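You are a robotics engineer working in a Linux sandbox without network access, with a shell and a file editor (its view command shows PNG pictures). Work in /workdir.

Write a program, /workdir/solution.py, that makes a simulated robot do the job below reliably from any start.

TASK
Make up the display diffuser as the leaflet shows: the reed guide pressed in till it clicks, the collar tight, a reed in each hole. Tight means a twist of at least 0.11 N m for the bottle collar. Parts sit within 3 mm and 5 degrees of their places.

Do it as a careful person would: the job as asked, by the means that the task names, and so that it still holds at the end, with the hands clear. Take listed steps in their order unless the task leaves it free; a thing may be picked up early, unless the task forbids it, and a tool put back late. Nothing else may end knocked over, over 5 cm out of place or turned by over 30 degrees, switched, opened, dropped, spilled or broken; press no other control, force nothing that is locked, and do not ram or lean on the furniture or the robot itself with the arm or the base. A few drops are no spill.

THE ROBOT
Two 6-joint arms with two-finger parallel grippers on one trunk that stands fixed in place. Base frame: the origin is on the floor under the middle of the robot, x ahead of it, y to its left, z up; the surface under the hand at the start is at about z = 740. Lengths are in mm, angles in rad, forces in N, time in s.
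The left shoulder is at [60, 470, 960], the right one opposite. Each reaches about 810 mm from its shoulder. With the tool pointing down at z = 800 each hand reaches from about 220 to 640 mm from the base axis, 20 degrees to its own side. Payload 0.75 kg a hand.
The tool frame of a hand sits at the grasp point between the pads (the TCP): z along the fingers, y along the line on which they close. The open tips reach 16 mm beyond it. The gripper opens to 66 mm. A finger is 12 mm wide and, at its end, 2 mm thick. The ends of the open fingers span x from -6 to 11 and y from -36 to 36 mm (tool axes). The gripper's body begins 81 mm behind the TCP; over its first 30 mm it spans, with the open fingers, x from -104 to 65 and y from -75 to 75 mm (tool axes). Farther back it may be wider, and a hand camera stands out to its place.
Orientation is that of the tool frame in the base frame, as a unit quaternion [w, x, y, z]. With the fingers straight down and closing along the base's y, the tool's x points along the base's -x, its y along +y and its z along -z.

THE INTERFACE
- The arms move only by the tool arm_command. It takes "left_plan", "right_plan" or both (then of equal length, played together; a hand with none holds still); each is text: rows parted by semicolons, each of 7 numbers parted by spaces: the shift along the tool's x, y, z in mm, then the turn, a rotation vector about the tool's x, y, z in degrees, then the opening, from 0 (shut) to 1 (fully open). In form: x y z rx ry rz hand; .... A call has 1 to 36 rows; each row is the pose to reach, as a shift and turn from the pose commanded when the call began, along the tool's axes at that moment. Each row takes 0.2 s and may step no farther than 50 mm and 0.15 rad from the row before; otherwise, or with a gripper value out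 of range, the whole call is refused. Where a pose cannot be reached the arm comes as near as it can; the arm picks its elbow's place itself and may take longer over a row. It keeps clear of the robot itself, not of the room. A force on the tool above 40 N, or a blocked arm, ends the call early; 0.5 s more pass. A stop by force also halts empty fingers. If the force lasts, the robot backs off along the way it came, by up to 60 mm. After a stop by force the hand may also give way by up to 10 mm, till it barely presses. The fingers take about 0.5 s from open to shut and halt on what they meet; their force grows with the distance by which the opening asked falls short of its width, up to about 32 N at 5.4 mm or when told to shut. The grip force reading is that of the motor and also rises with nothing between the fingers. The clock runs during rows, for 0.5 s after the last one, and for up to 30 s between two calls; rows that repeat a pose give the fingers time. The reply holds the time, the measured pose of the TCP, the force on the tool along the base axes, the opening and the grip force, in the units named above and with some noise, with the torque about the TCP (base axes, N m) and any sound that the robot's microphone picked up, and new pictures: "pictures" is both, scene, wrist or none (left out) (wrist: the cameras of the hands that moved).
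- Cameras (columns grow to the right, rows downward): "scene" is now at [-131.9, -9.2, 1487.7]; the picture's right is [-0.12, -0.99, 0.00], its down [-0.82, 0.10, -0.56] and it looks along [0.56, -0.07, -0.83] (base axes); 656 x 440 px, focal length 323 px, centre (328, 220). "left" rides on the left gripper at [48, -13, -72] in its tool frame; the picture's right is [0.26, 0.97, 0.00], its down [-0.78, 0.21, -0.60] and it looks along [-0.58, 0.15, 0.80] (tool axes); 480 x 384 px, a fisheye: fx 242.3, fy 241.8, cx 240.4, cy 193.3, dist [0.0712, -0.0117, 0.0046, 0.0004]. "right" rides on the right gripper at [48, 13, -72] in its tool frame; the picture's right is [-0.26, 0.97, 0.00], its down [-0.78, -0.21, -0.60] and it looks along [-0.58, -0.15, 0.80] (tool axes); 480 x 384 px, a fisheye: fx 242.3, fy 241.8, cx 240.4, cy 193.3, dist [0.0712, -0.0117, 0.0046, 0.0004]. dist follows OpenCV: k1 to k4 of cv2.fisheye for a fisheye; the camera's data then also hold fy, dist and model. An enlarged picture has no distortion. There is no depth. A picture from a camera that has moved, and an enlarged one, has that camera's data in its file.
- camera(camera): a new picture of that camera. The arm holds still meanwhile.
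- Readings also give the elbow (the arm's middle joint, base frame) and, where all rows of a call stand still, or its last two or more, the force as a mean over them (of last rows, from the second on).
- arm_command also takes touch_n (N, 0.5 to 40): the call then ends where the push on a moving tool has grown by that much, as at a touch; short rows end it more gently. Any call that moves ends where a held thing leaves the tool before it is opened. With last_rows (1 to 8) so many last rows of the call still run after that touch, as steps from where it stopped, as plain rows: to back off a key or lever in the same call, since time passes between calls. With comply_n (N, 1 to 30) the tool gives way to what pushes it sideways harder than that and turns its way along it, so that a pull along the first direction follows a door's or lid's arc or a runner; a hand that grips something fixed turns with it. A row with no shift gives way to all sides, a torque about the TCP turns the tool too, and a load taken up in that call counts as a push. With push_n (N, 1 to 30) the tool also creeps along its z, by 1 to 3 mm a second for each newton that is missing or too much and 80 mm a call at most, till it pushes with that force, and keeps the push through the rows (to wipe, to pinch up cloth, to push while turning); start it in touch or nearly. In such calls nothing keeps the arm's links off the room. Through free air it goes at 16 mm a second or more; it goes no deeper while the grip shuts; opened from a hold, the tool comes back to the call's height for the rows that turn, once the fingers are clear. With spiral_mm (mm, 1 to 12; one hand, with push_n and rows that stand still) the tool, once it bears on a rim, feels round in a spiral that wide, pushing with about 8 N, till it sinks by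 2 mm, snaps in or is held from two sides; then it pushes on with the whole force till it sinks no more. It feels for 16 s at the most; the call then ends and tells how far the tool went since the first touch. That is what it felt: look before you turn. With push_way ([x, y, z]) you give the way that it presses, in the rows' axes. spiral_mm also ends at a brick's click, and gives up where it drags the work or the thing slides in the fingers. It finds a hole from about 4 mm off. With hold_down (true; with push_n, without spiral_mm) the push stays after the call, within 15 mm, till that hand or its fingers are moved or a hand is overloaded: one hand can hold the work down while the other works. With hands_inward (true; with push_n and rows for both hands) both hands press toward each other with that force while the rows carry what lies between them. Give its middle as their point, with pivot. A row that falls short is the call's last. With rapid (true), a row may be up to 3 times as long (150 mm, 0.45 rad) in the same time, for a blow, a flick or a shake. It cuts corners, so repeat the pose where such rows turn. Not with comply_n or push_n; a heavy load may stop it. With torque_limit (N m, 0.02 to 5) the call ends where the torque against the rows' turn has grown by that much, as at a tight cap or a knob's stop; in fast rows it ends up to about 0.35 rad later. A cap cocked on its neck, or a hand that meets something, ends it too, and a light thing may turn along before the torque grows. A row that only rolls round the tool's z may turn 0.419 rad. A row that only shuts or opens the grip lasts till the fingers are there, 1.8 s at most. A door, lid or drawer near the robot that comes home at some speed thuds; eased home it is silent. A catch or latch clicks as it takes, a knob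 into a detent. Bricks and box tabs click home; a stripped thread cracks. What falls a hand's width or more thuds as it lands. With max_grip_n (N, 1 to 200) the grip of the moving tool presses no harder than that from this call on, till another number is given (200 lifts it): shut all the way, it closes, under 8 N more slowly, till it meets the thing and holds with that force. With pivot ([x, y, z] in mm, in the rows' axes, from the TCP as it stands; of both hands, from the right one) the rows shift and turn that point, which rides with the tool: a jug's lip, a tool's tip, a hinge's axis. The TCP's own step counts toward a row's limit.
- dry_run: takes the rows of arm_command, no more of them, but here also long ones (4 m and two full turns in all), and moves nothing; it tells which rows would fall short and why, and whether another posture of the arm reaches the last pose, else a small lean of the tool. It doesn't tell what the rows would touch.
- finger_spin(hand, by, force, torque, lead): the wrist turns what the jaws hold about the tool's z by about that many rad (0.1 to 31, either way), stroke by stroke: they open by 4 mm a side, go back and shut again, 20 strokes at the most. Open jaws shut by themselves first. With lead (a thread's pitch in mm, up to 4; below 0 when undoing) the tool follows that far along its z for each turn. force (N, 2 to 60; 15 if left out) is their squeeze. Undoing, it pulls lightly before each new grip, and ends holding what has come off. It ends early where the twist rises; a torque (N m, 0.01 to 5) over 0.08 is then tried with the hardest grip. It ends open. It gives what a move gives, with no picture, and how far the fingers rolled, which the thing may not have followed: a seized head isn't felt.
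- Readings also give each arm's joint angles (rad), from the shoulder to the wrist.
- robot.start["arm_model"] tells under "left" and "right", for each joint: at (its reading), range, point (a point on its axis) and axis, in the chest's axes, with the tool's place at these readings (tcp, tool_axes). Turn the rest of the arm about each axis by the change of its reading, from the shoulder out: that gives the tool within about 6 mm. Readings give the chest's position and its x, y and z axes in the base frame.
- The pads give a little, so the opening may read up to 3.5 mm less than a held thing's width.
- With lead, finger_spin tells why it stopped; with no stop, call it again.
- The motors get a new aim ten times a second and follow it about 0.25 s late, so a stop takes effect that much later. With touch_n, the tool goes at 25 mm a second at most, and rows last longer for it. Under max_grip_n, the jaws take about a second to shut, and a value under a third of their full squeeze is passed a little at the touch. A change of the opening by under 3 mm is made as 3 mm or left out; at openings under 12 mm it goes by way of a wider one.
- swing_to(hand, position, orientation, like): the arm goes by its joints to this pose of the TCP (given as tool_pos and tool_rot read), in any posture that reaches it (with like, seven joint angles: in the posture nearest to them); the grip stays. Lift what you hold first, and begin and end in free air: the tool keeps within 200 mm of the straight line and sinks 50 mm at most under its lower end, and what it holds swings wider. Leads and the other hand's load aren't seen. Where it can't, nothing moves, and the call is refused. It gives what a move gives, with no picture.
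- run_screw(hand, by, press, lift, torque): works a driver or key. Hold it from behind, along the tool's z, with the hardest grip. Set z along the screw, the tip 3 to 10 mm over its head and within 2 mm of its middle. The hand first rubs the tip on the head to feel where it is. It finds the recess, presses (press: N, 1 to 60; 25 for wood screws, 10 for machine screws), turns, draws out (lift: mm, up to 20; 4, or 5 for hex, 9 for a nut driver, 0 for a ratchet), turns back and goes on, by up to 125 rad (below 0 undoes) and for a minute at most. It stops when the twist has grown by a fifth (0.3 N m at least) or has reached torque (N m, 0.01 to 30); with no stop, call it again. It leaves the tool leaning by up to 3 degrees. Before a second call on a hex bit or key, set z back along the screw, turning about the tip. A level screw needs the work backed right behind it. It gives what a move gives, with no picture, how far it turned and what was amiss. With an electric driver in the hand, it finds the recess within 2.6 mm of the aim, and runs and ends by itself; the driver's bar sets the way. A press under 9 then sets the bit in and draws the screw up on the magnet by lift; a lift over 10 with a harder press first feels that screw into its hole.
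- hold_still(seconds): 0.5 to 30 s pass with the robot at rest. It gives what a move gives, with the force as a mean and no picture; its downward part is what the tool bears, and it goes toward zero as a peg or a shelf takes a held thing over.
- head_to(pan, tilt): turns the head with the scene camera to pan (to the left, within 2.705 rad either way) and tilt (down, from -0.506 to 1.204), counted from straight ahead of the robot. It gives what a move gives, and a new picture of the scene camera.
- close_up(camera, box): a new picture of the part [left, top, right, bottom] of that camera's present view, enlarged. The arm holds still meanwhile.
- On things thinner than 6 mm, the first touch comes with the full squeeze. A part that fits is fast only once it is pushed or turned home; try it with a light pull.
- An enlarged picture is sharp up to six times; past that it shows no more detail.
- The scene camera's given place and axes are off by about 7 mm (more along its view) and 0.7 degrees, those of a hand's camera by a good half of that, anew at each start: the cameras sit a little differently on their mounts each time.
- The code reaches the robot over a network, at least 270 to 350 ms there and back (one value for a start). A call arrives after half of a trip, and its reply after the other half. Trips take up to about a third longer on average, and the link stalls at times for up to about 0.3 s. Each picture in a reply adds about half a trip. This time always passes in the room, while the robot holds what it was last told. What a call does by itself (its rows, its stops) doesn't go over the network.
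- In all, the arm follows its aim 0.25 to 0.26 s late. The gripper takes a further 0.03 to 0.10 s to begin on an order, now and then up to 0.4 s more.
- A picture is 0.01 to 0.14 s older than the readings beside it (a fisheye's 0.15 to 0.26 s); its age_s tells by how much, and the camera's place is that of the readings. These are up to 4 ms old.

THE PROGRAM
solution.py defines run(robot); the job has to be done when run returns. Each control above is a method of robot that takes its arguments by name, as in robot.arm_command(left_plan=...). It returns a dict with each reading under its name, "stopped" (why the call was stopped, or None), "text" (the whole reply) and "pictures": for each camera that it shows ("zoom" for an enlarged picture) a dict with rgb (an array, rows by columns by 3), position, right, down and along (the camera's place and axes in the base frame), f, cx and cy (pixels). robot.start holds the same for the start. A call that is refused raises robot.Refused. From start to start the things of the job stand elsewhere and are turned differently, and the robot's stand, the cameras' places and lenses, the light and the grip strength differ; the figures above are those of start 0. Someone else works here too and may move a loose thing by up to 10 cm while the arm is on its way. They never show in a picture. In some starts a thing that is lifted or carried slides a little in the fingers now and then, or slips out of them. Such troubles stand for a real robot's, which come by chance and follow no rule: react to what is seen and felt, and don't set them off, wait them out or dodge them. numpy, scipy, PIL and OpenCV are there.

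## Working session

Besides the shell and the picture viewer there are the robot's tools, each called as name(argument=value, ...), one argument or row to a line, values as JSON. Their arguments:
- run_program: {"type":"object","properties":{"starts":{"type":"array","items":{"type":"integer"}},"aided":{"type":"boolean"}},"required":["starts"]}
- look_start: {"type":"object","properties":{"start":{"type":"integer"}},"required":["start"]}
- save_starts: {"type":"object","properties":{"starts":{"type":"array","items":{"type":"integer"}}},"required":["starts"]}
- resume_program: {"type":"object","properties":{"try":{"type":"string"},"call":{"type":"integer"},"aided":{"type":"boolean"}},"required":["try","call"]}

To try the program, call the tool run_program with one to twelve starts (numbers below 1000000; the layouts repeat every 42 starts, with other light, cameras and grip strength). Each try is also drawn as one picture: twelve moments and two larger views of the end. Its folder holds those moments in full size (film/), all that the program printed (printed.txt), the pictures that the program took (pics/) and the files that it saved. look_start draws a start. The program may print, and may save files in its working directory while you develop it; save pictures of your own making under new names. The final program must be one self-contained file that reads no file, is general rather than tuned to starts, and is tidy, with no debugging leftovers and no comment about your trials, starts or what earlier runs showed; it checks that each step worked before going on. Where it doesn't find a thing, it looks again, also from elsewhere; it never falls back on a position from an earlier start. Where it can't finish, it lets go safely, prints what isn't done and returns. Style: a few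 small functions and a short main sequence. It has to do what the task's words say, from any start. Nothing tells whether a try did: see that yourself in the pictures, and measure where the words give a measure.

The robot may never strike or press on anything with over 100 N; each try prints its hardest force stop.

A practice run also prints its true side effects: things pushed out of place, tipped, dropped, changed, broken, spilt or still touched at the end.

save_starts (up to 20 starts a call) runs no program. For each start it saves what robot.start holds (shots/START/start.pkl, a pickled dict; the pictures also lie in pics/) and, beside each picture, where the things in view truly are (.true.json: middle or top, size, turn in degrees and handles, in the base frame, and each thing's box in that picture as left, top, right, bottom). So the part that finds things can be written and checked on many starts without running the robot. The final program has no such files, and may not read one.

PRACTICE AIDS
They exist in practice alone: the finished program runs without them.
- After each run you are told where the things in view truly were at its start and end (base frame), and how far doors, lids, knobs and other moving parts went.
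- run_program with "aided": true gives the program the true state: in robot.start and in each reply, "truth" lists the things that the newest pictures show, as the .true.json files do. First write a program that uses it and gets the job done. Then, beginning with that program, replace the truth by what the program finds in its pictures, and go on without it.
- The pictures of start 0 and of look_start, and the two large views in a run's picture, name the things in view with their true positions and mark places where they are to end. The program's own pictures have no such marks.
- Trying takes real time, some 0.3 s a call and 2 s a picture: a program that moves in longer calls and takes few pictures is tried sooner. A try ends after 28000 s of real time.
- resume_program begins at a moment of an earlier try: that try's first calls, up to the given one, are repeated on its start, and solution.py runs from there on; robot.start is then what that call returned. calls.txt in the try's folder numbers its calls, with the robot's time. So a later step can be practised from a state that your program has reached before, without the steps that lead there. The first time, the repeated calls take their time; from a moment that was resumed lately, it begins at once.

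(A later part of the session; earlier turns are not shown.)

```bash
cd /workdir; ls; ls src dev runs; wc -l src/* dev/*; cat src/p0_head.py src/p1_view.py
```

```text
__pycache__
dev
pics
runs
shots
solution.py
src
start0
dev:
a1.py
a2.py
a3.py
a4.py
base.py
calls.py
e1.py
e2.py
e3.py
e4.py
e5.py
e6.py
e7.py
e8.py
e9.py
hook.py
kin.py
lib.py
mk.sh
mont.py
seen.py
t1.py
t2.py
t3.py
t4.py
t5.py
t6.py
t7.py
t8.py
vis.py

runs:
002_start0
003_start0
004_start0
004_start11
005_start0
005_start6
006_start0
007_start0
007_start9
008_start0
009_start0
010_start0
011_start0

src:
p0_head.py
p1_view.py
p2_arm.py
p3_board.py
p4_parts.py
  106 src/p0_head.py
  139 src/p1_view.py
  205 src/p2_arm.py
   90 src/p3_board.py
   68 src/p4_parts.py
   14 dev/a1.py
   14 dev/a2.py
   16 dev/a3.py
   32 dev/a4.py
   51 dev/base.py
    8 dev/calls.py
   24 dev/e1.py
   24 dev/e2.py
   41 dev/e3.py
   29 dev/e4.py
   32 dev/e5.py
   18 dev/e6.py
   60 dev/e7.py
   50 dev/e8.py
   24 dev/e9.py
   17 dev/hook.py
   29 dev/kin.py
   18 dev/lib.py
    3 dev/mk.sh
   14 dev/mont.py
   10 dev/seen.py
    8 dev/t1.py
   12 dev/t2.py
    7 dev/t3.py
   33 dev/t4.py
   13 dev/t5.py
   24 dev/t6.py
   23 dev/t7.py
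   13 dev/t8.py
  115 dev/vis.py
 1384 total
"""Make up the display diffuser: bottle, reed guide, collar, five reeds."""
import copy
from collections import namedtuple

import cv2
import numpy as np
from scipy.optimize import least_squares
from scipy.spatial.transform import Rotation

UP = np.array([0.0, 0.0, 1.0])


class Failed(Exception):
    """A step cannot be finished."""


# ---------------------------------------------------------------- geometry

def unit(v):
    v = np.asarray(v, float)
    return v / (np.linalg.norm(v, axis=-1, keepdims=True) + 1e-12)


def length(v):
    return np.linalg.norm(v, axis=-1)


def turn(vector):
    return Rotation.from_rotvec(vector).as_matrix()


def turn_of(matrix):
    return Rotation.from_matrix(matrix).as_rotvec()


def turn_onto(a, b):
    """The least turn that takes direction a onto direction b."""
    return turn(unit(np.cross(a, b)) * angle(a, b))


def angle(a, b):
    return np.arccos(np.clip(np.sum(unit(a) * unit(b), -1), -1, 1))


def heading(azimuth):
    return np.array([np.cos(azimuth), np.sin(azimuth), 0.0])


def frame(axis):
    """A frame whose z is the given axis."""
    x = unit(np.cross([0.31, 0.93, 0.17], axis))
    return np.column_stack([x, np.cross(axis, x), axis])


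def line(a, b, count):
    """Points and tangents along a straight edge."""
    a, b = np.array(a, float), np.array(b, float)
    steps = (np.arange(count)[:, None] + 0.5) / count
    return a + steps * (b - a), np.tile(unit(b - a), (count, 1))


def circle(centre, radius, count):
    """Points and tangents round a level circle."""
    a = np.arange(count) * 2 * np.pi / count
    out = np.column_stack([np.cos(a), np.sin(a), 0 * a])
    return np.array(centre) + radius * out, np.cross(UP, out)


def joined(pieces):
    return tuple(np.concatenate(column) for column in zip(*pieces))



def facing(azimuth, pitch, roll=0.0):
    """The axes of a tool that leans by pitch from straight down toward azimuth."""
    return Rotation.from_euler('ZYZ', np.stack(np.broadcast_arrays(azimuth, np.pi - pitch, roll), -1)).as_matrix()


def bearing(v):
    return np.arctan2(v[..., 1], v[..., 0])


def grid(*ranges):
    """All combinations of the values, one column for each range."""
    return [column.ravel() for column in np.meshgrid(*ranges, indexing='ij')]


def box(xs, ys, zs):
    return np.column_stack(grid(xs, ys, zs)).astype(float)


class Body:
    """A thing of some shape at the place p with the axes R."""

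    def __init__(self, shape, p, R=np.eye(3)):
        self.shape, self.p, self.R = shape, np.array(p, float), R

    @property
    def axis(self):
        return self.R[:, 2]

    def at(self, points):
        return self.p + np.asarray(points) @ self.R.T

    def hull(self):
        return self.at(self.shape.corners)

# ---------------------------------------------------------------- pictures

class View:
    """A picture with the place p and the axes R of its camera."""

    def __init__(self, picture):
        self.p = np.array(picture['position'], float)
        axes = np.column_stack([picture['right'], picture['down'], picture['along']])
        self.R = Rotation.from_matrix(axes).as_matrix()
        self.f = np.array([picture['f'], picture.get('fy', picture['f'])])
        self.c = np.array([picture['cx'], picture['cy']]) - 0.5
        self.fisheye = np.r_[1, picture['dist']][::-1] if picture.get('model') == 'fisheye' else None
        self.rgb = picture['rgb']
        self.size = np.array(self.rgb.shape[1::-1])
        self.tone = cv2.GaussianBlur(np.sqrt(self.rgb.astype(np.float32) + 4), (0, 0), 0.7)
        self.hidden = np.zeros(self.rgb.shape[:2], np.uint8)

    def without_robot(self):
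        """Leave out what is as dark as the robot."""
        bright = cv2.blur(self.rgb.max(2), (3, 3))
        self.hidden = cv2.dilate(np.uint8(bright < 0.24 * np.percentile(bright, 90)), np.ones((5, 5)))
        return self

    def without(self, solids):
        """The view with the outlines of these convex solids left out."""
        view = copy.copy(self)
        view.hidden = self.hidden.copy()
        for points in solids:
            points = points[(points - self.p) @ self.R[:, 2] > 8]
            if len(points):
                outline = cv2.convexHull(np.int32(np.clip(self.project(points), -9999, 9999)))
                cv2.fillConvexPoly(view.hidden, outline, 1)
                cv2.polylines(view.hidden, [outline], True, 1, 7)
        return view

    def in_warmth(self):
        """The view with edges only where warm colours meet cold ones."""
        view = copy.copy(self)
        view.tone = np.dstack([5 * self.warmth()] * 3)
        return view

    def warmth(self):
        red, _, blue = cv2.split(cv2.GaussianBlur(self.rgb.astype(np.float32), (0, 0), 1))
        return (red - blue) / (red + blue + 40)

    def placed(self, p, R):
        view = copy.copy(self)
        view.p, view.R = p, R
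        return view

    def project(self, points):
        c = (points - self.p) @ self.R
        if self.fisheye is None:
            return c[..., :2] / np.maximum(c[..., 2:], 1e-3) * self.f + self.c
        off = np.arctan2(length(c[..., :2]), c[..., 2])
        return unit(c[..., :2]) * (off * np.polyval(self.fisheye, off ** 2))[..., None] * self.f + self.c

    def ray(self, pixels):
        m = (np.asarray(pixels, float) - self.c) / self.f
        off = np.arctan(length(m))
        for _ in range(0 if self.fisheye is None else 8):
            off = length(m) / np.polyval(self.fisheye, off ** 2)
        return np.concatenate([unit(m) * np.sin(off)[..., None], np.cos(off)[..., None]], -1) @ self.R.T

    def on_level(self, pixels, z):
        rays = self.ray(pixels)
        return self.p + rays * ((z - self.p[2]) / rays[..., 2:])

    def sample(self, image, pixels):
        flat = np.clip(pixels.reshape(-1, 2), -9, 9999).astype(np.float32)
        grid = np.resize(flat, (len(flat) // 512 + 1, 512, 2))
        values = cv2.remap(image, grid, None, cv2.INTER_LINEAR, borderMode=cv2.BORDER_REPLICATE)
        return values.reshape(-1, *image.shape[2:])[:len(flat)].reshape(*pixels.shape[:-1], *image.shape[2:])

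    def shows(self, pixels):
        inside = np.all((pixels > 2) & (pixels < self.size - 3), -1)
        return inside & (self.sample(self.hidden, pixels) == 0)

    def normals(self, points, tangents):
        pixels = self.project(points)
        along = unit(self.project(points + 0.1 * tangents) - pixels)
        return pixels, along[..., ::-1] * [-1, 1]

    def nearest_edges(self, pixels, normals, reach):
        """How far along its normal the picture's edge lies from each pixel, and that edge's strength."""
        steps = np.arange(-reach - 1, reach + 1.01, 0.5)
        across = pixels[:, None] + steps[:, None] * normals[:, None]
        aside = normals[:, None, ::-1] * [1, -1]
        profile = sum(self.sample(self.tone, across + k * aside) for k in (-1, 0, 1)) / 3
        slope = length(profile[:, 2:] - profile[:, :-2])
        before, here, after = slope[:, :-2], slope[:, 1:-1], slope[:, 2:]
        merit = np.minimum(here, 1 + 0.1 * here) * np.exp(-0.5 * (steps[2:-2] / reach) ** 2)
        merit *= (here >= before) & (here >= after)
        best = np.arange(len(pixels)), merit.argmax(1)
        bend = np.minimum(before[best] - 2 * here[best] + after[best], -1e-6)
        shift = steps[2:-2][best[1]] + 0.25 * (before[best] - after[best]) / bend
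        return shift, here[best] * (merit[best] > 0)


def close_up(robot, camera, view, around, radius):
    """An enlarged picture of a ball round a point, from the camera whose whole picture is placed like view."""
    half = np.clip(view.f[0] * radius / length(around - view.p), 30, view.size[1] / 2 - 1) * np.array([1, 1])
    middle = np.clip(view.project(around), half, view.size - half)
    box = np.rint(np.r_[middle - half, middle + half]).astype(int).tolist()
    return View(robot.close_up(camera=camera, box=box)['pictures']['zoom'])


Fit = namedtuple('Fit', 'p R support count weight')


def fit_edges(views, edges, p, R, spread, reaches, faint=0.25):
    """Move a body from the pose (p, R) until its edges lie on those of the pictures.

    edges(eye) gives their points and tangents in the body's own frame; spread is how far off each
    part of the pose may be, and reaches how many pixels away the edges are looked for, round by round.
    """
    spread, moved = np.array(spread, float), np.zeros(6)
    for reach in reaches:
        gaps, slopes, count = [], [], 0
        for view in views:
            points, tangents = edges((view.p - p) @ R)
            points = points @ R.T
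            pixels, normals = view.normals(p + points, tangents @ R.T)
            shift, strength = view.nearest_edges(pixels, normals, reach)
            push = np.sum((view.project(p + points + 0.01 * np.eye(3)[:, None]) - pixels) * normals, -1).T / 0.01
            seen = view.shows(pixels)
            count += seen.sum()
            gaps.append(-shift[seen & (strength > faint)])
            slopes.append(np.hstack([push, np.cross(points, push)])[seen & (strength > faint)] * spread)
        gap, slope, step = np.concatenate(gaps), np.concatenate(slopes), np.zeros(6)
        for width in reach / np.array([2.0, 3, 3, 4, 5, 5]):
            trust = 4 / (1 + ((gap + slope @ step) / width) ** 2) ** 2
            weight = slope.T @ (trust[:, None] * slope) + np.eye(6)
            step = -np.linalg.solve(weight, slope.T @ (trust * gap) + moved)
        moved += step
        p, R = p + (step * spread)[:3], turn((step * spread)[3:]) @ R
    support = np.sum(np.abs(gap + slope @ step) < 0.4 * reaches[-1]) / max(count, 1)
    return Fit(p, R, support, count, weight / np.outer(spread, spread))
```

```bash
cd /workdir; cat src/p2_arm.py
```

```text
# ---------------------------------------------------------------- arms

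UPPER_ARM, FOREARM, HAND = np.array([59.5, 0, 300]), 300.0, 199.75
LOWEST = np.array([-3.05, -1.81, 0.45, -3.05, -1.83, -3.05])
HIGHEST = np.array([3.05, 1.22, 3.10, 3.05, 2.19, 3.05])
JAWS = 66.0


def forward(q):
    """The TCP from the shoulder, and the tool's axes, for one or many sets of joint angles."""
    upper = Rotation.from_euler('ZY', q[..., :2])
    fore = Rotation.from_euler('ZY', np.stack([q[..., 0], q[..., 1] + q[..., 2]], -1))
    R = (fore * Rotation.from_euler('ZYZ', q[..., 3:])).as_matrix()
    return upper.apply(UPPER_ARM) + fore.apply(FOREARM * UP) + HAND * R[..., 2], R


def inverse(p, R, near):
    """Joint angles for one or many tool poses, with the wrist posture nearest to near."""
    wrist = p - HAND * R[..., 2]
    a, b, crook = length(UPPER_ARM), FOREARM, angle(UPPER_ARM, UP)
    bend = np.arccos(np.clip((length(wrist) ** 2 - a * a - b * b) / (2 * a * b), -1, 1))
    waist = np.arctan2(wrist[..., 1], wrist[..., 0])
    shoulder = angle(wrist, UP) - crook - np.arctan2(b * np.sin(bend), a + b * np.cos(bend))
    fore = Rotation.from_euler('ZY', np.stack([waist, shoulder + bend + crook], -1)).as_matrix()
    M = np.swapaxes(fore, -1, -2) @ R
    one, other = (np.stack([waist, shoulder, bend + crook, np.arctan2(s * M[..., 1, 2], s * M[..., 0, 2]),
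                            s * np.arccos(np.clip(M[..., 2, 2], -1, 1)),
                            np.arctan2(s * M[..., 2, 1], -s * M[..., 2, 0])], -1) for s in (1, -1))
    return np.where(np.abs(one - near)[..., 3:4] <= np.abs(other - near)[..., 3:4], one, other)


def gravity_levers(q):
    """How hard gravity bears on each joint, from -1 to 1."""
    fore = q[..., 1] + q[..., 2]
    roll, pitch = q[..., 3], q[..., 4]
    return np.stack([0 * fore, (np.sin(q[..., 1] + 0.2) + np.sin(fore)) / 2, np.sin(fore),
                     -np.sin(fore) * np.sin(roll) * np.sin(pitch),
                     np.sin(fore) * np.cos(pitch) + np.cos(fore) * np.cos(roll) * np.sin(pitch), 0 * fore], -1)


def hand_solids(opening):
    """The hand as convex solids in the tool's frame, the two fingers first."""
    slices = [(16.5, -2, 8, 0, 2), (-30, -19, 22, 4, 22), (-50, -27, 28, 6, 27), (-72, -21, 21, 6, 27)]
    finger = np.vstack([box((back, front), (inner, outer), z) for z, back, front, inner, outer in slices])
    finger[:, 1] += opening / 2
    bracket = np.vstack([box(x, (-27, 27), z) for x, z in ((-40, -135), (-40, -110), (-104, -90), (-117, -113), (-70, -139))])
    return [finger, finger * [1, -1, 1], bracket, box((-21, 28), (-77, 77), (-101, -71)),
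            box((20, 64), (-25, 25), (-97, -72)), box((-40, 37), (-37, 37), (-235, -100))]


class Arm:
    """One arm. Its joints stick, and read a little wrong; both are made up for here."""

    SPREAD = np.r_[[0.04] * 6, [0.01] * 6, [15.0, 15.0, 3.0], [5.0] * 3, [0.008] * 3]
    PLAY = np.array([3.0, 10.0, 7.0, 4.0, 3.0, 4.0]) * 1e-3

    def __init__(self, robot, name):
        self.robot, self.name = robot, name
        self.side = 1 if name == 'left' else -1
        self.signs = np.array([-self.side, 1, 1, -self.side, 1, -self.side])
        model = robot.start['arm_model'][name]
        self.shoulder = np.add(model['point'][1], np.round(robot.start['chest position']))
        self.errors = np.zeros(len(self.SPREAD))
        self.sightings = []
        self.opening = JAWS
        self.read(robot.start)
        self.aim, self.droop = self.q.copy(), np.zeros(6)
        p, R = forward(self.q)
        view = View(robot.start['pictures'][name])
        self.mount, self.lens = (R.T @ (view.p - self.shoulder - p), R.T @ view.R), view

    def read(self, reply):
        self.reply = reply
        w, x, y, z = reply[self.name + '_tool_rot']
        self.q = np.delete(reply[self.name + '_joint angles'], 2) * self.signs
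        self.refine(np.array(reply[self.name + '_tool_pos']), Rotation.from_quat([x, y, z, w]).as_matrix(), 2e-3)
        self.width = reply[self.name + '_gripper_width']
        self.force = np.array(reply[self.name + '_contact_force'])
        return reply

    def refine(self, p, R, blur):
        """Sharpen the rounded joint readings with the tool's read pose."""
        places, axes = forward(self.q + np.vstack([np.zeros(6), 1e-4 * np.eye(6)]))
        gaps = np.hstack([(places + self.shoulder - p) / 0.1, turn_of(axes @ R.T) / blur])
        slopes = (gaps[1:] - gaps[0]).T / 1e-4
        self.q = self.q - np.linalg.solve(slopes.T @ slopes + np.eye(6) / 1e-6, slopes.T @ gaps[0])

    def pose(self, q=None, errors=None):
        """The true pose of the tool."""
        q, e = self.q if q is None else q, self.errors if errors is None else errors
        p, R = forward(q + e[:6] + e[6:12] * gravity_levers(q))
        return p + self.shoulder + e[12:15], R

    def joints(self, p, R, near=None):
        """The joint readings at which the tool truly has this pose."""
        e = self.errors
        q = inverse(p - self.shoulder - e[12:15], R, self.q if near is None else near) - e[:6]
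        return q - e[6:12] * gravity_levers(q)

    def camera_pose(self, q=None, errors=None):
        e = self.errors if errors is None else errors
        p, R = self.pose(q, e)
        return p + R @ (self.mount[0] + e[15:18]), R @ turn(e[18:21]) @ self.mount[1]

    def solids(self):
        p, R = self.pose()
        elbow, wrist = np.array(self.reply[self.name + '_elbow']), p - HAND * R[:, 2]
        joint = box((-40, 40), (-40, 40), (-40, 40))
        return [p + solid @ R.T for solid in hand_solids(self.width)] + [np.vstack([elbow + joint, wrist + joint])]

    def command(self, path, **options):
        """Aim the motors at these joint angles, one after the other."""
        p, R = forward(self.aim)
        places, axes = forward(np.array(path))
        rows = np.hstack([(places - p) @ R, np.degrees(turn_of(R.T @ axes))])
        plan = ';'.join(' '.join('%.3f' % v for v in [*row, self.opening / JAWS]) for row in rows)
        self.read(self.robot.arm_command(**{self.name + '_plan': plan}, **options))
        self.arrived(self.q + self.droop if self.reply['stopped'] else path[-1])
        return self.reply

    def arrived(self, aim):
        self.aim = np.array(aim)
        self.droop = np.clip(self.droop, self.aim - self.q - self.PLAY, self.aim - self.q + self.PLAY)

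    def swing(self, goal):
        """Go through free air, joint by joint."""
        aim = np.clip(goal + self.droop, LOWEST - [0, 0, 0.2, 0, 0, 0], HIGHEST)
        p, R = forward(aim)
        x, y, z, w = Rotation.from_matrix(R).as_quat().tolist()
        self.read(self.robot.swing_to(hand=self.name, position=(p + self.shoulder).tolist(), orientation=[w, x, y, z],
                                      like=np.insert(aim * self.signs, 2, 0).tolist()))
        self.arrived(aim)

    def lead(self, goal, since):
        """What the aim has to be ahead of the goal for the sticking joints to get there."""
        return self.droop + self.PLAY * np.clip((goal - since) / 0.002, -1, 1)

    def glide(self, p, R, step=20.0, **options):
        """Move the tool in a straight line; true if nothing stopped it."""
        start, axes = self.pose()
        swivel = turn_of(R @ axes.T)
        count = int(max(length(p - start) / step, length(swivel) / 0.08)) + 1
        path = [self.q]
        for share in np.arange(1, count + 1) / count:
            path.append(self.joints(start + share * (p - start), turn(share * swivel) @ axes, path[-1]))
        aims = [goal + self.lead(goal, since) for since, goal in zip(path, path[1:])]
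        return all(not self.command(aims[i:i + 36], **options)['stopped'] for i in range(0, count, 36))

    def miss(self, p, R):
        here, axes = self.pose()
        return np.hypot(length(here - p), 40 * length(turn_of(R @ axes.T)))

    def settle(self, p, R, within=0.8, tries=6):
        """Nudge the joints until the tool rests at this pose."""
        goal = self.joints(p, R)
        for _ in range(tries):
            self.rest()
            if self.miss(p, R) < within:
                break
            self.command([goal + self.droop + np.clip(3 * (goal - self.q), -self.PLAY, self.PLAY)])

    def rest(self, seconds=0.5):
        self.read(self.robot.hold_still(seconds=seconds))

    def grip(self, opening, **options):
        self.opening = opening
        self.command([self.aim] * 2, **options)

    def picture(self, around=None, radius=None):
        """A picture from the hand's camera: the whole, or a close-up of a ball round a point."""
        if around is None:
            view = View(self.robot.camera(camera=self.name)['pictures'][self.name])
        else:
            view = close_up(self.robot, self.name, self.lens.placed(*self.camera_pose()), around, radius)
        R = view.R @ self.mount[1].T
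        self.refine(view.p - R @ self.mount[0], R, 3e-4)
        return view.placed(*self.camera_pose())

    def look(self, board, span=0.0):
        """Take a picture, and learn from the board in it where the hand truly is."""
        self.rest()
        view = self.picture()
        clear = copy.copy(view).without_robot()
        if span:
            clear.R = board.rough_axes(clear, span)
        fit = board.place_camera([clear], (5, 4, 3))
        if fit.support > 0.6 and fit.count > 110:
            self.sightings.append((self.q, fit.p, fit.R, np.linalg.inv(fit.weight)))
            self.learn()
        return view.placed(*self.camera_pose())

    def learn(self):
        """Fit the arm's errors to all sightings of the board, trusting those from near this posture most."""
        q, p, R, scatter = map(np.array, zip(*self.sightings))
        slack = 0.1 + 0.5 * np.minimum(length(q - self.q), 1)
        floor = slack[:, None, None] ** 2 * np.diag([1, 1, 1, 2e-5, 2e-5, 2e-5])
        whiten = np.linalg.inv(np.linalg.cholesky(scatter + floor))

        def gaps(x):
            places, axes = self.camera_pose(q, x * self.SPREAD)
            gap = np.hstack([places - p, turn_of(axes @ np.swapaxes(R, 1, 2))])
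            return np.r_[np.einsum('nij,nj->ni', whiten, gap).ravel(), x]

        self.errors = least_squares(gaps, self.errors / self.SPREAD, loss='soft_l1', f_scale=2).x * self.SPREAD
```

```bash
cd /workdir; cat src/p3_board.py src/p4_parts.py
```

```text
# ---------------------------------------------------------------- the board

TABLE, FELT, PLINTH_TOP = 740.0, 749.0, 773.0
FELT_HALF, PLINTH_HALF, PLINTH_AT = np.array([90.2, 305.5]), np.array([45.0, 60.0]), np.array([10.0, 20.0])
RECESS_RADIUS, RECESS_FLOOR = 28.9, 756.0


class Board:
    """The parts board with the plinth on it: the yardstick for every camera and arm."""

    def __init__(self, centre, yaw):
        self.centre, self.R = np.r_[centre, 0], turn(yaw * UP)
        self.seat = self.at(*PLINTH_AT, RECESS_FLOOR)

    def at(self, x, y, z):
        return self.centre + self.R @ [x, y, z]

    def corners(self, middle, half, z):
        return [self.at(*(middle + half * signs), z) for signs in ((-1, -1), (1, -1), (1, 1), (-1, 1))]

    def outline(self, eye):
        """The edges between felt and wood, each with the wood on its left."""
        felt, top = self.corners(0, FELT_HALF, FELT), self.corners(PLINTH_AT, PLINTH_HALF, PLINTH_TOP)
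        pieces = [line(felt[i], felt[i - 1], (80, 24)[i % 2]) for i in range(4)]
        for a, b in zip(np.roll(top, 1, 0), top):
            drop = (PLINTH_TOP - FELT) * UP * (np.cross(b - a, UP) @ (eye - a) > 0)
            pieces.append(line(a - drop, b - drop, 24))
        return joined(pieces)

    def rough_axes(self, view, span):
        """The camera's axes, turned by up to span, that put wood and felt on their sides of the outline."""
        points, tangents = self.outline(view.p)
        warm = np.pad(np.where(view.hidden, np.nan, view.warmth()), 1, constant_values=np.nan)
        sweep = np.arange(-span, span, 2.5 / view.f[0])
        turns = np.stack(np.meshgrid(sweep, sweep, np.arange(-span, span + 0.01, span / 2)), -1).reshape(-1, 3) @ view.R.T
        on, beside = (view.project((p - view.p) @ turn(turns) + view.p) for p in (points, points + np.cross(UP, tangents)))
        wood, felt = (np.clip(np.rint(on + k * unit(beside - on)).astype(int) + 1, 0, view.size + 1) for k in (3, -3))
        step = warm[wood[..., 1], wood[..., 0]] - warm[felt[..., 1], felt[..., 0]]
        return turn(turns[np.nansum(np.clip(step, -0.15, 0.15), 1).argmax()]) @ view.R

    def place_camera(self, views, reaches):
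        """The pose at which the camera of these views sees the board as they do."""
        eye = views[0].p
        points, tangents = joined([self.outline(eye), circle(self.at(*PLINTH_AT, PLINTH_TOP), RECESS_RADIUS, 48)])
        fit = Fit(eye, np.eye(3), 0, 0, None)
        for shown, rounds in (([view.in_warmth() for view in views], reaches), (views, (2, 2))):
            fit = fit_edges(shown, lambda _: (points - eye, tangents), fit.p, fit.R, [10] * 3 + [0.05] * 3, rounds)
        return fit._replace(p=eye + (eye - fit.p) @ fit.R, R=fit.R.T @ views[0].R)


def find_board(view):
    """Match the board's pattern of felt and wood to a map of the table top."""
    cell = 4.0
    x, y = np.meshgrid(np.arange(50, 850, cell), np.arange(-750, 750, cell), indexing='ij')
    pixels = view.project(np.stack([x, y, 0 * x + FELT], -1))
    warm, seen = view.sample(view.warmth(), pixels), view.shows(pixels)
    warm = np.clip(warm - np.percentile(warm[seen], 60) + 0.08, -0.08, 0.08) * seen
    near = np.stack(np.meshgrid(np.arange(-50, 51), np.arange(-90, 91), indexing='ij'), -1) * cell
    best = []
    for yaw in np.radians(np.arange(-20, 21, 2)):
        local = near @ turn(yaw * UP)[:2, :2]
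        past = np.max(np.abs(local) - FELT_HALF, -1)
        pattern = np.sign(past) * (np.abs(past) < 16) + 0.3 * np.all(np.abs(local - PLINTH_AT) < PLINTH_HALF, -1)
        match = cv2.filter2D(warm.astype(np.float32), -1, pattern, borderType=cv2.BORDER_CONSTANT)
        best.append((match.max(), x.flat[match.argmax()], y.flat[match.argmax()], yaw))
    _, *centre, yaw = max(best)
    return Board(centre, yaw)


class Scene:
    """The camera on the head, placed by the board."""

    def __init__(self, robot):
        self.robot = robot
        self.view = View(robot.camera(camera='scene')['pictures']['scene']).without_robot()
        self.board = find_board(self.view)
        self.view.R = self.board.rough_axes(self.view, 0.02)
        views = [self.picture(self.board.at(0, y, FELT), 120) for y in (-220, 0, 220)]
        fit = self.board.place_camera(views, (12, 8, 5, 4, 3))
        if fit.support < 0.6:
            raise Failed('the parts board is not to be seen')
        self.view = self.view.placed(fit.p, fit.R)

    def picture(self, around=None, radius=None):
        if around is None:
            view = View(self.robot.camera(camera='scene')['pictures']['scene'])
        else:
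            view = close_up(self.robot, 'scene', self.view, around, radius)
        return view.placed(self.view.p, self.view.R)

# ---------------------------------------------------------------- the round parts

class Shape:
    """A turned part, given by the corners (radius, height, sharp) of its section, counter-clockwise."""

    def __init__(self, name, corners):
        corners = np.array(corners, float)
        self.name, self.height, self.radius = name, corners[:, 1].max(), corners[:, 0].max()
        self.section, self.sharp = corners[:, :2] - [0, self.height / 2], corners[:, 2] > 0
        self.sides = np.roll(self.section, -1, 0) - self.section
        self.outward = unit(self.sides)[:, ::-1] * [1, -1]
        self.solid = np.zeros((1000, 400), np.uint8)
        cv2.fillPoly(self.solid, [np.int32(10 * self.section + [0, 500])], 1)
        self.solid = cv2.erode(self.solid, np.ones((3, 3)))
        self.corners = self.rings(16)[0].reshape(-1, 3)

    def holds(self, points):
        rows, columns = np.clip(10 * points[..., 2] + 500, 0, 999), np.minimum(10 * length(points[..., :2]), 399)
        return self.solid[rows.astype(int), columns.astype(int)] > 0

    def rings(self, count):
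        """Points and tangents round every corner of the section."""
        out, tangents = circle([0, 0, 0], 1, count)
        points = self.section[:, None, :1] * out + self.section[:, None, 1:] * UP
        return points, np.broadcast_to(tangents, points.shape), out

    def edges(self, eye):
        """The outline and the sharp corners that an eye sees; all in the part's own frame."""
        points, tangents, out = self.rings(40)
        normals = self.outward[:, None, :1] * out + self.outward[:, None, 1:] * UP
        after, before = (np.sum(n * (eye - points), -1) > 0 for n in (normals, np.roll(normals, 1, 0)))
        shown = ((after != before) | (after & self.sharp[:, None])) & (self.section[:, :1] > 0)
        pieces = [(points[shown], tangents[shown])]
        for (r, z), (dr, dz), (nr, nz) in zip(self.section, self.sides, self.outward):
            graze = (r * nr - nz * (eye[2] - z)) / (nr * length(eye[:2]) + 1e-9)
            for swing in (1, -1) if nr > 0.1 and abs(graze) < 1 and np.hypot(dr, dz) > 2 else ():
                way = heading(bearing(eye) + swing * np.arccos(graze))
                pieces.append(line(r * way + z * UP, (r + dr) * way + (z + dz) * UP, int(8 * np.hypot(dr, dz) / self.radius) + 1))
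        points, tangents = joined(pieces)
        sight = points[:, None] + unit(eye - points)[:, None] * np.geomspace(0.7, 2.5 * self.radius, 40)[:, None]
        free = ~self.holds(sight).any(1)
        return points[free], tangents[free]


BOTTLE = Shape('bottle', [(0, 0, 0), (27, 0, 0), (28, 1.5, 0), (28, 17.4, 1), (28, 41.8, 1), (28, 56.2, 0), (23.2, 64.2, 0),
                          (16, 69, 1), (16, 86, 1), (13.6, 86, 1), (13.6, 40, 0), (0, 40, 0)])
GUIDE = Shape('reed guide', [(0, 7, 0), (11.1, 7, 1), (11.1, 0, 1), (11.9, 0, 1), (12.6, 7, 1), (15, 7, 1), (15, 15, 1),
                             (0, 15, 0)])
COLLAR = Shape('collar', [(17, 0, 1), (21, 0, 1), (21, 23.3, 0), (20.3, 24, 1), (14, 24, 1), (13.2, 23.2, 0), (13.2, 22, 0),
                          (17, 22, 0)])


class Plinth:
    """The block with the round recess; its frame lies in the middle of the recess's floor."""

    name, radius = 'plinth', 75.0
    corners = box((-45, 45), (-60, 60), (-7, 17))

    @staticmethod
    def edges(eye):
        top = np.array([(-45, -60, 17), (45, -60, 17), (45, 60, 17), (-45, 60, 17)])
        pieces = [circle(17 * UP, 28.9, 48)]
        for a, b in zip(np.roll(top, 1, 0), top):
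            pieces.append(line(a, b, 24))
            if np.cross(b - a, UP) @ unit(eye - a) > 0.15:
                pieces += [line(a - 24 * UP, b - 24 * UP, 16), line(a, a - 24 * UP, 5), line(b, b - 24 * UP, 5)]
        return joined(pieces)
```

```bash
cd /workdir; cat dev/mk.sh dev/hook.py dev/e5.py dev/e7.py dev/e8.py dev/lib.py dev/seen.py dev/calls.py
```

```text
#!/bin/bash
cd /workdir; f=""; for e in "$@"; do f="$f dev/$e.py"; done
cat src/p*.py dev/hook.py $f > solution.py; python3 -m py_compile solution.py

import pickle, time
np.set_printoptions(precision=2, suppress=True, linewidth=200)
class Recorder:
    def __init__(s, robot):
        s.r=robot; s.start=robot.start; s.Refused=robot.Refused; s.log=[('start',{},dict(robot.start))]; s.truth={}; s.t=0; s.note(robot.start)
    def note(s,r):
        s.t=r.get('time',s.t)
        if r.get('truth'): s.lasttruth=r['truth']
        for o in r.get('truth') or []: s.truth[o['name']]=o
    def __getattr__(s,name):
        def f(**kw):
            r=getattr(s.r,name)(**kw); s.log.append((name,kw,dict(r))); s.note(r); return r
        return f
    def mark(s,tag,**kw): s.log.append(('mark',{'tag':tag},kw))
    def save(s): pickle.dump(s.log,open('log.pkl','wb'))

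def viewing(arm, target, distance, R):
    sweet = unit([-0.30, 0.1*arm.side, 0.95])
    return target - np.asarray(distance)[...,None] * (R @ sweet) - R @ arm.mount[0]
def within(q): return np.all((q>LOWEST+0.05)&(q<HIGHEST-0.05),-1)
def park(arm):
    arm.swing(arm.joints(arm.shoulder+[250,0,90], facing(0,0), np.zeros(6)))
def calibrate(arm, board):
    swing,pitch,roll,along,dist=grid([-.6,0,.6],[-.3,0,.3,.6],[-.9,0,.9],[-100,0,100],[230,320])
    target=board.seat+along[:,None]*board.R[:,1]
    R=facing(bearing(target-arm.shoulder)+swing,pitch,roll+swing); p=viewing(arm,target,dist,R)
    q=arm.joints(p,R,np.zeros(6))
    ok=within(q)&(p[:,2]>900)&(p[:,0]<board.centre[0]+110)&(p[:,1]*arm.side>-200)&(q[:,2]<2.3)&(q[:,4]>0.5)&(p[:,0]>260)
    q=q[ok]; w=np.array([3,2,2,1.5,1.5,0.7]); gap=1/(0.01+length((q-q.mean(0))*w)); print(len(q))
    for k in range(8):
        i=gap.argmax(); arm.swing(q[i]); p0=arm.pose()[0]; arm.look(board,0.11)
        d=length((q-q[i])*w); gap=d if k==0 else np.minimum(gap,d)
    e=arm.errors; print(np.degrees(e[:12]),e[12:18],np.degrees(e[18:]))
def setup(robot,hands=('left',)):
    T={o['name']:o for o in robot.start['truth']}
    arms={h:Arm(robot,h) for h in('left','right')}
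    for a in arms.values(): park(a)
    scene=Scene(robot); B=np.array(robot.truth['diffuser parts board']['centre'][:2]); print('board',scene.board.centre[:2]-B)
    scene.view.p=scene.view.p+np.r_[B-scene.board.centre[:2],0]; scene.board=Board(B,0)
    robot.mark('scene',p=scene.view.p,R=scene.view.R)
    for a in map(arms.get,hands):
        calibrate(a,scene.board)
        for w in ():
            a.grip(w); a.rest(); v=a.picture(); z=a.picture(a.pose()[0]+a.pose()[1]@[0,0,16],45)
            robot.mark('fingers',hand=a.name,width=a.width,pose=a.pose(),cam=a.camera_pose(),errors=a.errors,mount=a.mount)
        a.grip(66)
        park(a)
    return arms,scene
def say(a,tag):
    r=a.reply; h=a.name; p,R=a.pose()
    extra=[l for l in r['text'].split('\n') if not l.startswith(('left_','right_','time','chest','head','left joints','right joints'))]
    print('%6.1f'%r['time'],tag,p,'tilt',np.degrees(R[:2,2]),'roll %.2f'%a.q[5],'F',a.force,'T',r[h+'_wrist_torque'],'w',a.width,'g',r[h+'_grip_force'],[e[:110] for e in extra])
def see(robot,a,b,S,p,R,spread,tag,look=True):
    if look: a.look(b)
    else: a.rest()
    v=a.picture(p,1.25*np.hypot(S.radius,S.height/2)); f=fit_edges([v],S.edges,p,R,spread,(24,16,10,6,3,2,2))
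    robot.mark('see',name=S.name,cam=(v.p,v.R),p=f.p,R=f.R,tag2=tag); print('see',tag,S.name,f.p,np.degrees(f.R[:2,2]),'%.2f'%f.support)
    return f
def pick(robot,a,b,S,name,dz,roll=0):
    c=np.array(robot.truth[name]['centre']); R=facing(bearing(c-a.shoulder),0,roll); g=c+dz*UP
    a.swing(a.joints(np.r_[c[:2],950],R)); a.glide(g+55*UP,R)
    f=see(robot,a,b,S,c,np.eye(3),[3,3,.3,.01,.01,.01],'before'); g=f.p+dz*UP
    a.glide(g+15*UP,R); a.settle(g+15*UP,R); a.glide(g,R,step=5); a.settle(g,R); say(a,'at')
    a.grip(0); a.rest(); say(a,'shut'); p,R1=a.pose(); hp,hR=(f.p-p)@R1,R1.T@f.R
    a.glide(np.r_[g[:2],g[2]+40],R); a.glide(np.r_[g[:2],910],R); a.rest(); say(a,'lifted'); p,R1=a.pose()
    if a.width<10:
        a.grip(66); a.glide(np.r_[g[:2],950],R); robot.camera(camera='scene'); return pick(robot,a,b,S,name,dz,roll)
    f=see(robot,a,b,S,p+R1@hp,R1@hR,[3,3,3,.05,.05,.05],'held'); p,R1=a.pose()
    print('hand',hp,'->',(f.p-p)@R1,np.degrees((R1.T@f.R)[:2,2]))
    return (f.p-p)@R1,R1.T@f.R[:,2]
def over(a,c,hp,hax,roll=0):
    R=facing(bearing(c-a.shoulder),0,roll); R=turn_onto(R@hax,UP)@R
    return c-R@hp,R
def run7(robot):
    robot=Recorder(robot)
    try:
        arms,scene=setup(robot); b=scene.board; a=arms['left']; seat=b.seat
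        hp,hax=pick(robot,a,b,BOTTLE,'diffuser bottle',43)
        p,R=over(a,seat+43*UP,hp,hax); a.glide(p+70*UP,R); a.glide(p+24*UP,R); a.look(b); a.settle(p+21*UP,R); say(a,'above')
        scene.picture(seat+50*UP,80)
        for k in range(6):
            a.glide(p+(16-4*k)*UP,R,step=2,touch_n=8); say(a,'down %d'%(16-4*k))
        scene.picture(seat+50*UP,80); print(robot.truth['diffuser bottle'],robot.truth['teak plinth'])
        a.glide(a.pose()[0]+0*UP,R); a.grip(66); a.glide(p+60*UP,R); say(a,'free')
        f=see(robot,a,b,BOTTLE,seat+43*UP,np.eye(3),[2,2,2,.02,.02,.02],'seated'); top=f.p+43*f.R[:,2]; print(robot.truth['diffuser bottle'])
        a.glide(np.r_[p[:2],950],R)
        hp,hax=pick(robot,a,b,GUIDE,'reed guide',16.5)
        p,R=over(a,top+0.5*UP,hp,hax); a.glide(p+50*UP,R); a.glide(p+14*UP,R); a.look(b); a.settle(p+11*UP,R); say(a,'above'); scene.picture(top,40); a.picture(top,40)
        for k in range(5):
            a.glide(p+(8-3*k)*UP,R,step=1.5,touch_n=8); say(a,'down %d'%(8-3*k))
        scene.picture(top,40); print(robot.truth['reed guide'])
        a.grip(45); a.glide(p+40*UP,R); f=see(robot,a,b,GUIDE,top+2*UP,np.eye(3),[2,2,3,.05,.05,.05],'set'); scene.picture(top,40)
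        a.grip(0); p=top+(8+16)*UP; a.glide(p+10*UP,R); a.settle(p+10*UP,R); a.glide(p-6*UP,R,step=2,touch_n=4); say(a,'touch')
        for n in (8,14,20,26):
            a.command([a.aim]*8,push_n=n); say(a,'push %d'%n)
        a.glide(p+50*UP,R); a.grip(66); f=see(robot,a,b,GUIDE,top+2*UP,np.eye(3),[2,2,3,.05,.05,.05],'pressed'); scene.picture(top,40); print(robot.truth['reed guide'])
        a.glide(np.r_[p[:2],950],R)
        hp,hax=pick(robot,a,b,COLLAR,'bottle collar',10)
        p,R=over(a,top-2*UP,hp,hax); a.glide(p+60*UP,R); a.glide(p+30*UP,R); a.look(b); a.settle(p+26*UP,R); say(a,'above'); scene.picture(top,40); a.picture(top,40)
        for k in range(7):
            a.glide(p+(22-4*k)*UP,R,step=2,touch_n=8); say(a,'down %d'%(22-4*k))
            if a.reply['stopped']: break
        scene.picture(top,40); print(robot.truth['bottle collar'],robot.truth['diffuser bottle'])
        for k in range(8):
            a.read(robot.arm_command(left_plan=';'.join('0 0 0 0 0 %f 0'%(6*i) for i in range(1,6)),push_n=4)); say(a,'turn')
            scene.picture(top-30*UP,70); print([(robot.truth[n]['centre'],robot.truth[n]['yaw']) for n in ('bottle collar','diffuser bottle','teak plinth')])
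            if a.q[5]>2.4: break
    finally: robot.save()
def fitb(robot,views,body,spread,reaches,tag=''):
    f=fit_edges(views,body.shape.edges,body.p,body.R,spread,reaches)
    robot.mark('fit',views=[(v.index,v.p,v.R,np.packbits(v.hidden)) for v in views],name=body.shape.name,p=f.p,R=f.R,tag2=tag)
    return Body(body.shape,f.p,f.R),f.support
def snap(robot,cam,c,r):
    v=cam.picture(c,r); v.index=len(robot.log)-1; return v
def gap(robot,a,scene,held,target,rad=75,others=()):
    """held part's pose with both views anchored on the target"""
    a.rest(); p,R=a.pose(); part=Body(held.shape,p+R@held.p,R@held.R); views=[]; sh=[]
    for cam in (scene,a):
        v=snap(robot,cam,(part.p+target.p)/2,rad).without(a.solids())
        t,s=fitb(robot,[v.without([part.hull(),*others])],target,[2,2,1,.002,.002,.01],(8,5,3,2,2),'anchor'); sh.append(t.p-target.p)
        views.append(v.placed(v.p-sh[-1],v.R))
    part2,s=fitb(robot,views,Body(part.shape,part.p-sh[1],part.R),[2,2,2,.03,.03,.03],(8,5,3,2,2),'held')
    print('  gap: anchors',*sh,'part',part2.p-target.p,np.degrees(part2.axis[:2]),'%.2f'%s)
    return Body(part.shape,(part2.p+sh[1]-p)@R,R.T@part2.R),Body(target.shape,target.p+sh[1],target.R)
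def grab(robot,a,b,S,name,dz,roll=0):
    while True:
        c=np.array(robot.truth[name]['centre']); R=facing(bearing(c-a.shoulder),0,roll); off=dz*UP-2.5*R[:,0]; top=c[2]+S.height/2+16+25
        a.swing(a.joints(np.r_[c[:2],950],R)); a.glide(np.r_[c[:2],top],R); a.rest()
        part,s=fitb(robot,[snap(robot,a,c,1.25*np.hypot(S.radius,S.height/2)).without(a.solids()[:2])],Body(S,c),[3,3,1,.01,.01,.01],(16,10,6,3,2,2),'before'); g=part.p+off
        a.settle(np.r_[g[:2],top-20],R); a.glide(g,R,step=8); a.settle(g,R,1.2); say(a,'at')
        a.grip(0); a.rest(); say(a,'shut'); p,R1=a.pose(); held=Body(S,(part.p-p)@R1,R1.T@part.R); held.p[1]=0
        a.glide(np.r_[g[:2],g[2]+40],R) and a.glide(np.r_[g[:2],910],R); a.rest(); say(a,'lifted')
        if a.width>10: return held
        a.grip(66); a.glide(np.r_[g[:2],950],R); robot.camera(camera='scene')
def pose_for(a,held,point,local,roll=0):
    R=facing(bearing(point-a.shoulder),0,roll); R=turn_onto(R@held.axis,UP)@R
    return point-R@held.at(local),R
def shove(a,p,R,step=2,**kw):
    d=a.droop.copy(); a.glide(p,R,step=step,**kw); a.droop=d; a.rest()
def T(robot,*names): return [(robot.truth[n]['centre'],robot.truth[n]['yaw'],robot.truth[n]['tilt']) for n in names]
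def run(robot):
    robot=Recorder(robot); rng=np.random.default_rng(1)
    try:
        arms,scene=setup(robot); b=scene.board; a=arms['left']; plinth=Body(Plinth,b.seat)
        held=grab(robot,a,b,BOTTLE,'diffuser bottle',-3)
        p,R=pose_for(a,held,plinth.p+40*UP,-43*UP); a.glide(p,R)
        for k,off in enumerate([(0,0),(0,0),(0,0),(1,0),(0,1),(-1,0),(0,-1),(1.5,1.5),(-1.5,1.5),(3,0),(0,-3)]):
            for it in range(2):
                p,R=pose_for(a,held,plinth.p+[*off,20],-43*UP); a.settle(p,R,0.6)
                held,plinth=gap(robot,a,scene,held,plinth)
            p,R=pose_for(a,held,plinth.p+[*off,20],-43*UP); a.settle(p,R,0.6); aim=a.aim.copy(); d=a.droop.copy()
            for z in (10,14,19):
                shove(a,p-z*UP,R); pp,RR=a.pose(); print(off,z,'bottom',pp+RR@held.at(-43*UP)-plinth.p,a.force)
                if pp[2]>p[2]-z+2.5: break
            gap(robot,a,scene,held,plinth); print(T(robot,'diffuser bottle','teak plinth'))
            a.command([aim]); a.droop=d; a.rest()
            if a.width<10: break
    finally: robot.save()
import glob,pickle,json,time,sys,os
sys.path.insert(0,'/workdir/dev')
for _f in sorted(glob.glob('/workdir/src/p*.py')): exec(compile(open(_f).read(),_f,'exec'))
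from PIL import Image
from mont import mont
np.set_printoptions(precision=2, suppress=True, linewidth=200)
def loadlog(n): return pickle.load(open(f'/workdir/runs/{n}/log.pkl','rb'))
def shot(n): return pickle.load(open(f'/workdir/shots/{n}/start.pkl','rb'))
def truth(n):
    T={}
    for f in glob.glob(f'/workdir/shots/{n}/pics/*.true.json'):
        for o in json.load(open(f))['things']: T[o['name']]=o
    return T
def draw(view,P,z=2,col=(0,255,0),im=None,r=14):
    if im is None: im=cv2.resize(view.rgb,None,fx=z,fy=z,interpolation=cv2.INTER_CUBIC)
    for u in view.project(np.asarray(P,float).reshape(-1,3)):
        if np.abs(u).max()<5000: cv2.circle(im,tuple(np.int32(((u+.5)*z-.5)*16)),r,col,-1,cv2.LINE_AA,4)
    return im
from lib import *
SH={s.name:s for s in(BOTTLE,GUIDE,COLLAR,Plinth)}
log=loadlog(sys.argv[1]); ims=[]; sel=eval('np.s_[%s]'%sys.argv[2]) if len(sys.argv)>2 else np.s_[:]; k=0
fits=[r for n,kw,r in log if n=='mark' and kw['tag']=='fit']; print(len(fits))
for r in np.array(fits)[sel]:
    for i,p,R,hid in r['views']:
        v=View(list(log[i][2]['pictures'].values())[0]).placed(p,R); S=SH[r['name']]
        im=draw(v,S.edges((v.p-r['p'])@r['R'])[0]@r['R'].T+r['p'],1,r=16); im[np.unpackbits(hid)[:im.size//3].reshape(im.shape[:2])>0,2]=110
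        cv2.putText(im,r['tag2'],(30,20),0,.6,(255,255,0)); ims.append(im)
mont(ims,'/tmp/m.png',4,0.75)
from lib import *
log=loadlog(sys.argv[1]); t0,t1=float(sys.argv[2]),float(sys.argv[3]); h=sys.argv[4] if len(sys.argv)>4 else 'left'; k=0
for n,kw,r in log[1:]:
    if n=='mark': continue
    k+=1
    if t0<=r.get('time',-1)<=t1:
        extra=[l for l in r['text'].split('\n') if not l.startswith(('left_','right_','time','chest','head','left joints','right joints'))]
        print(k,r['time'],n,{a:b for a,b in kw.items() if 'plan' not in a and a not in('position','orientation','like','box')},r[h+'_tool_pos'],'F',r[h+'_contact_force'],'T',r[h+'_wrist_torque'],'w',r[h+'_gripper_width'],r[h+'_grip_force'],r['stopped'] or '',extra or '')
```

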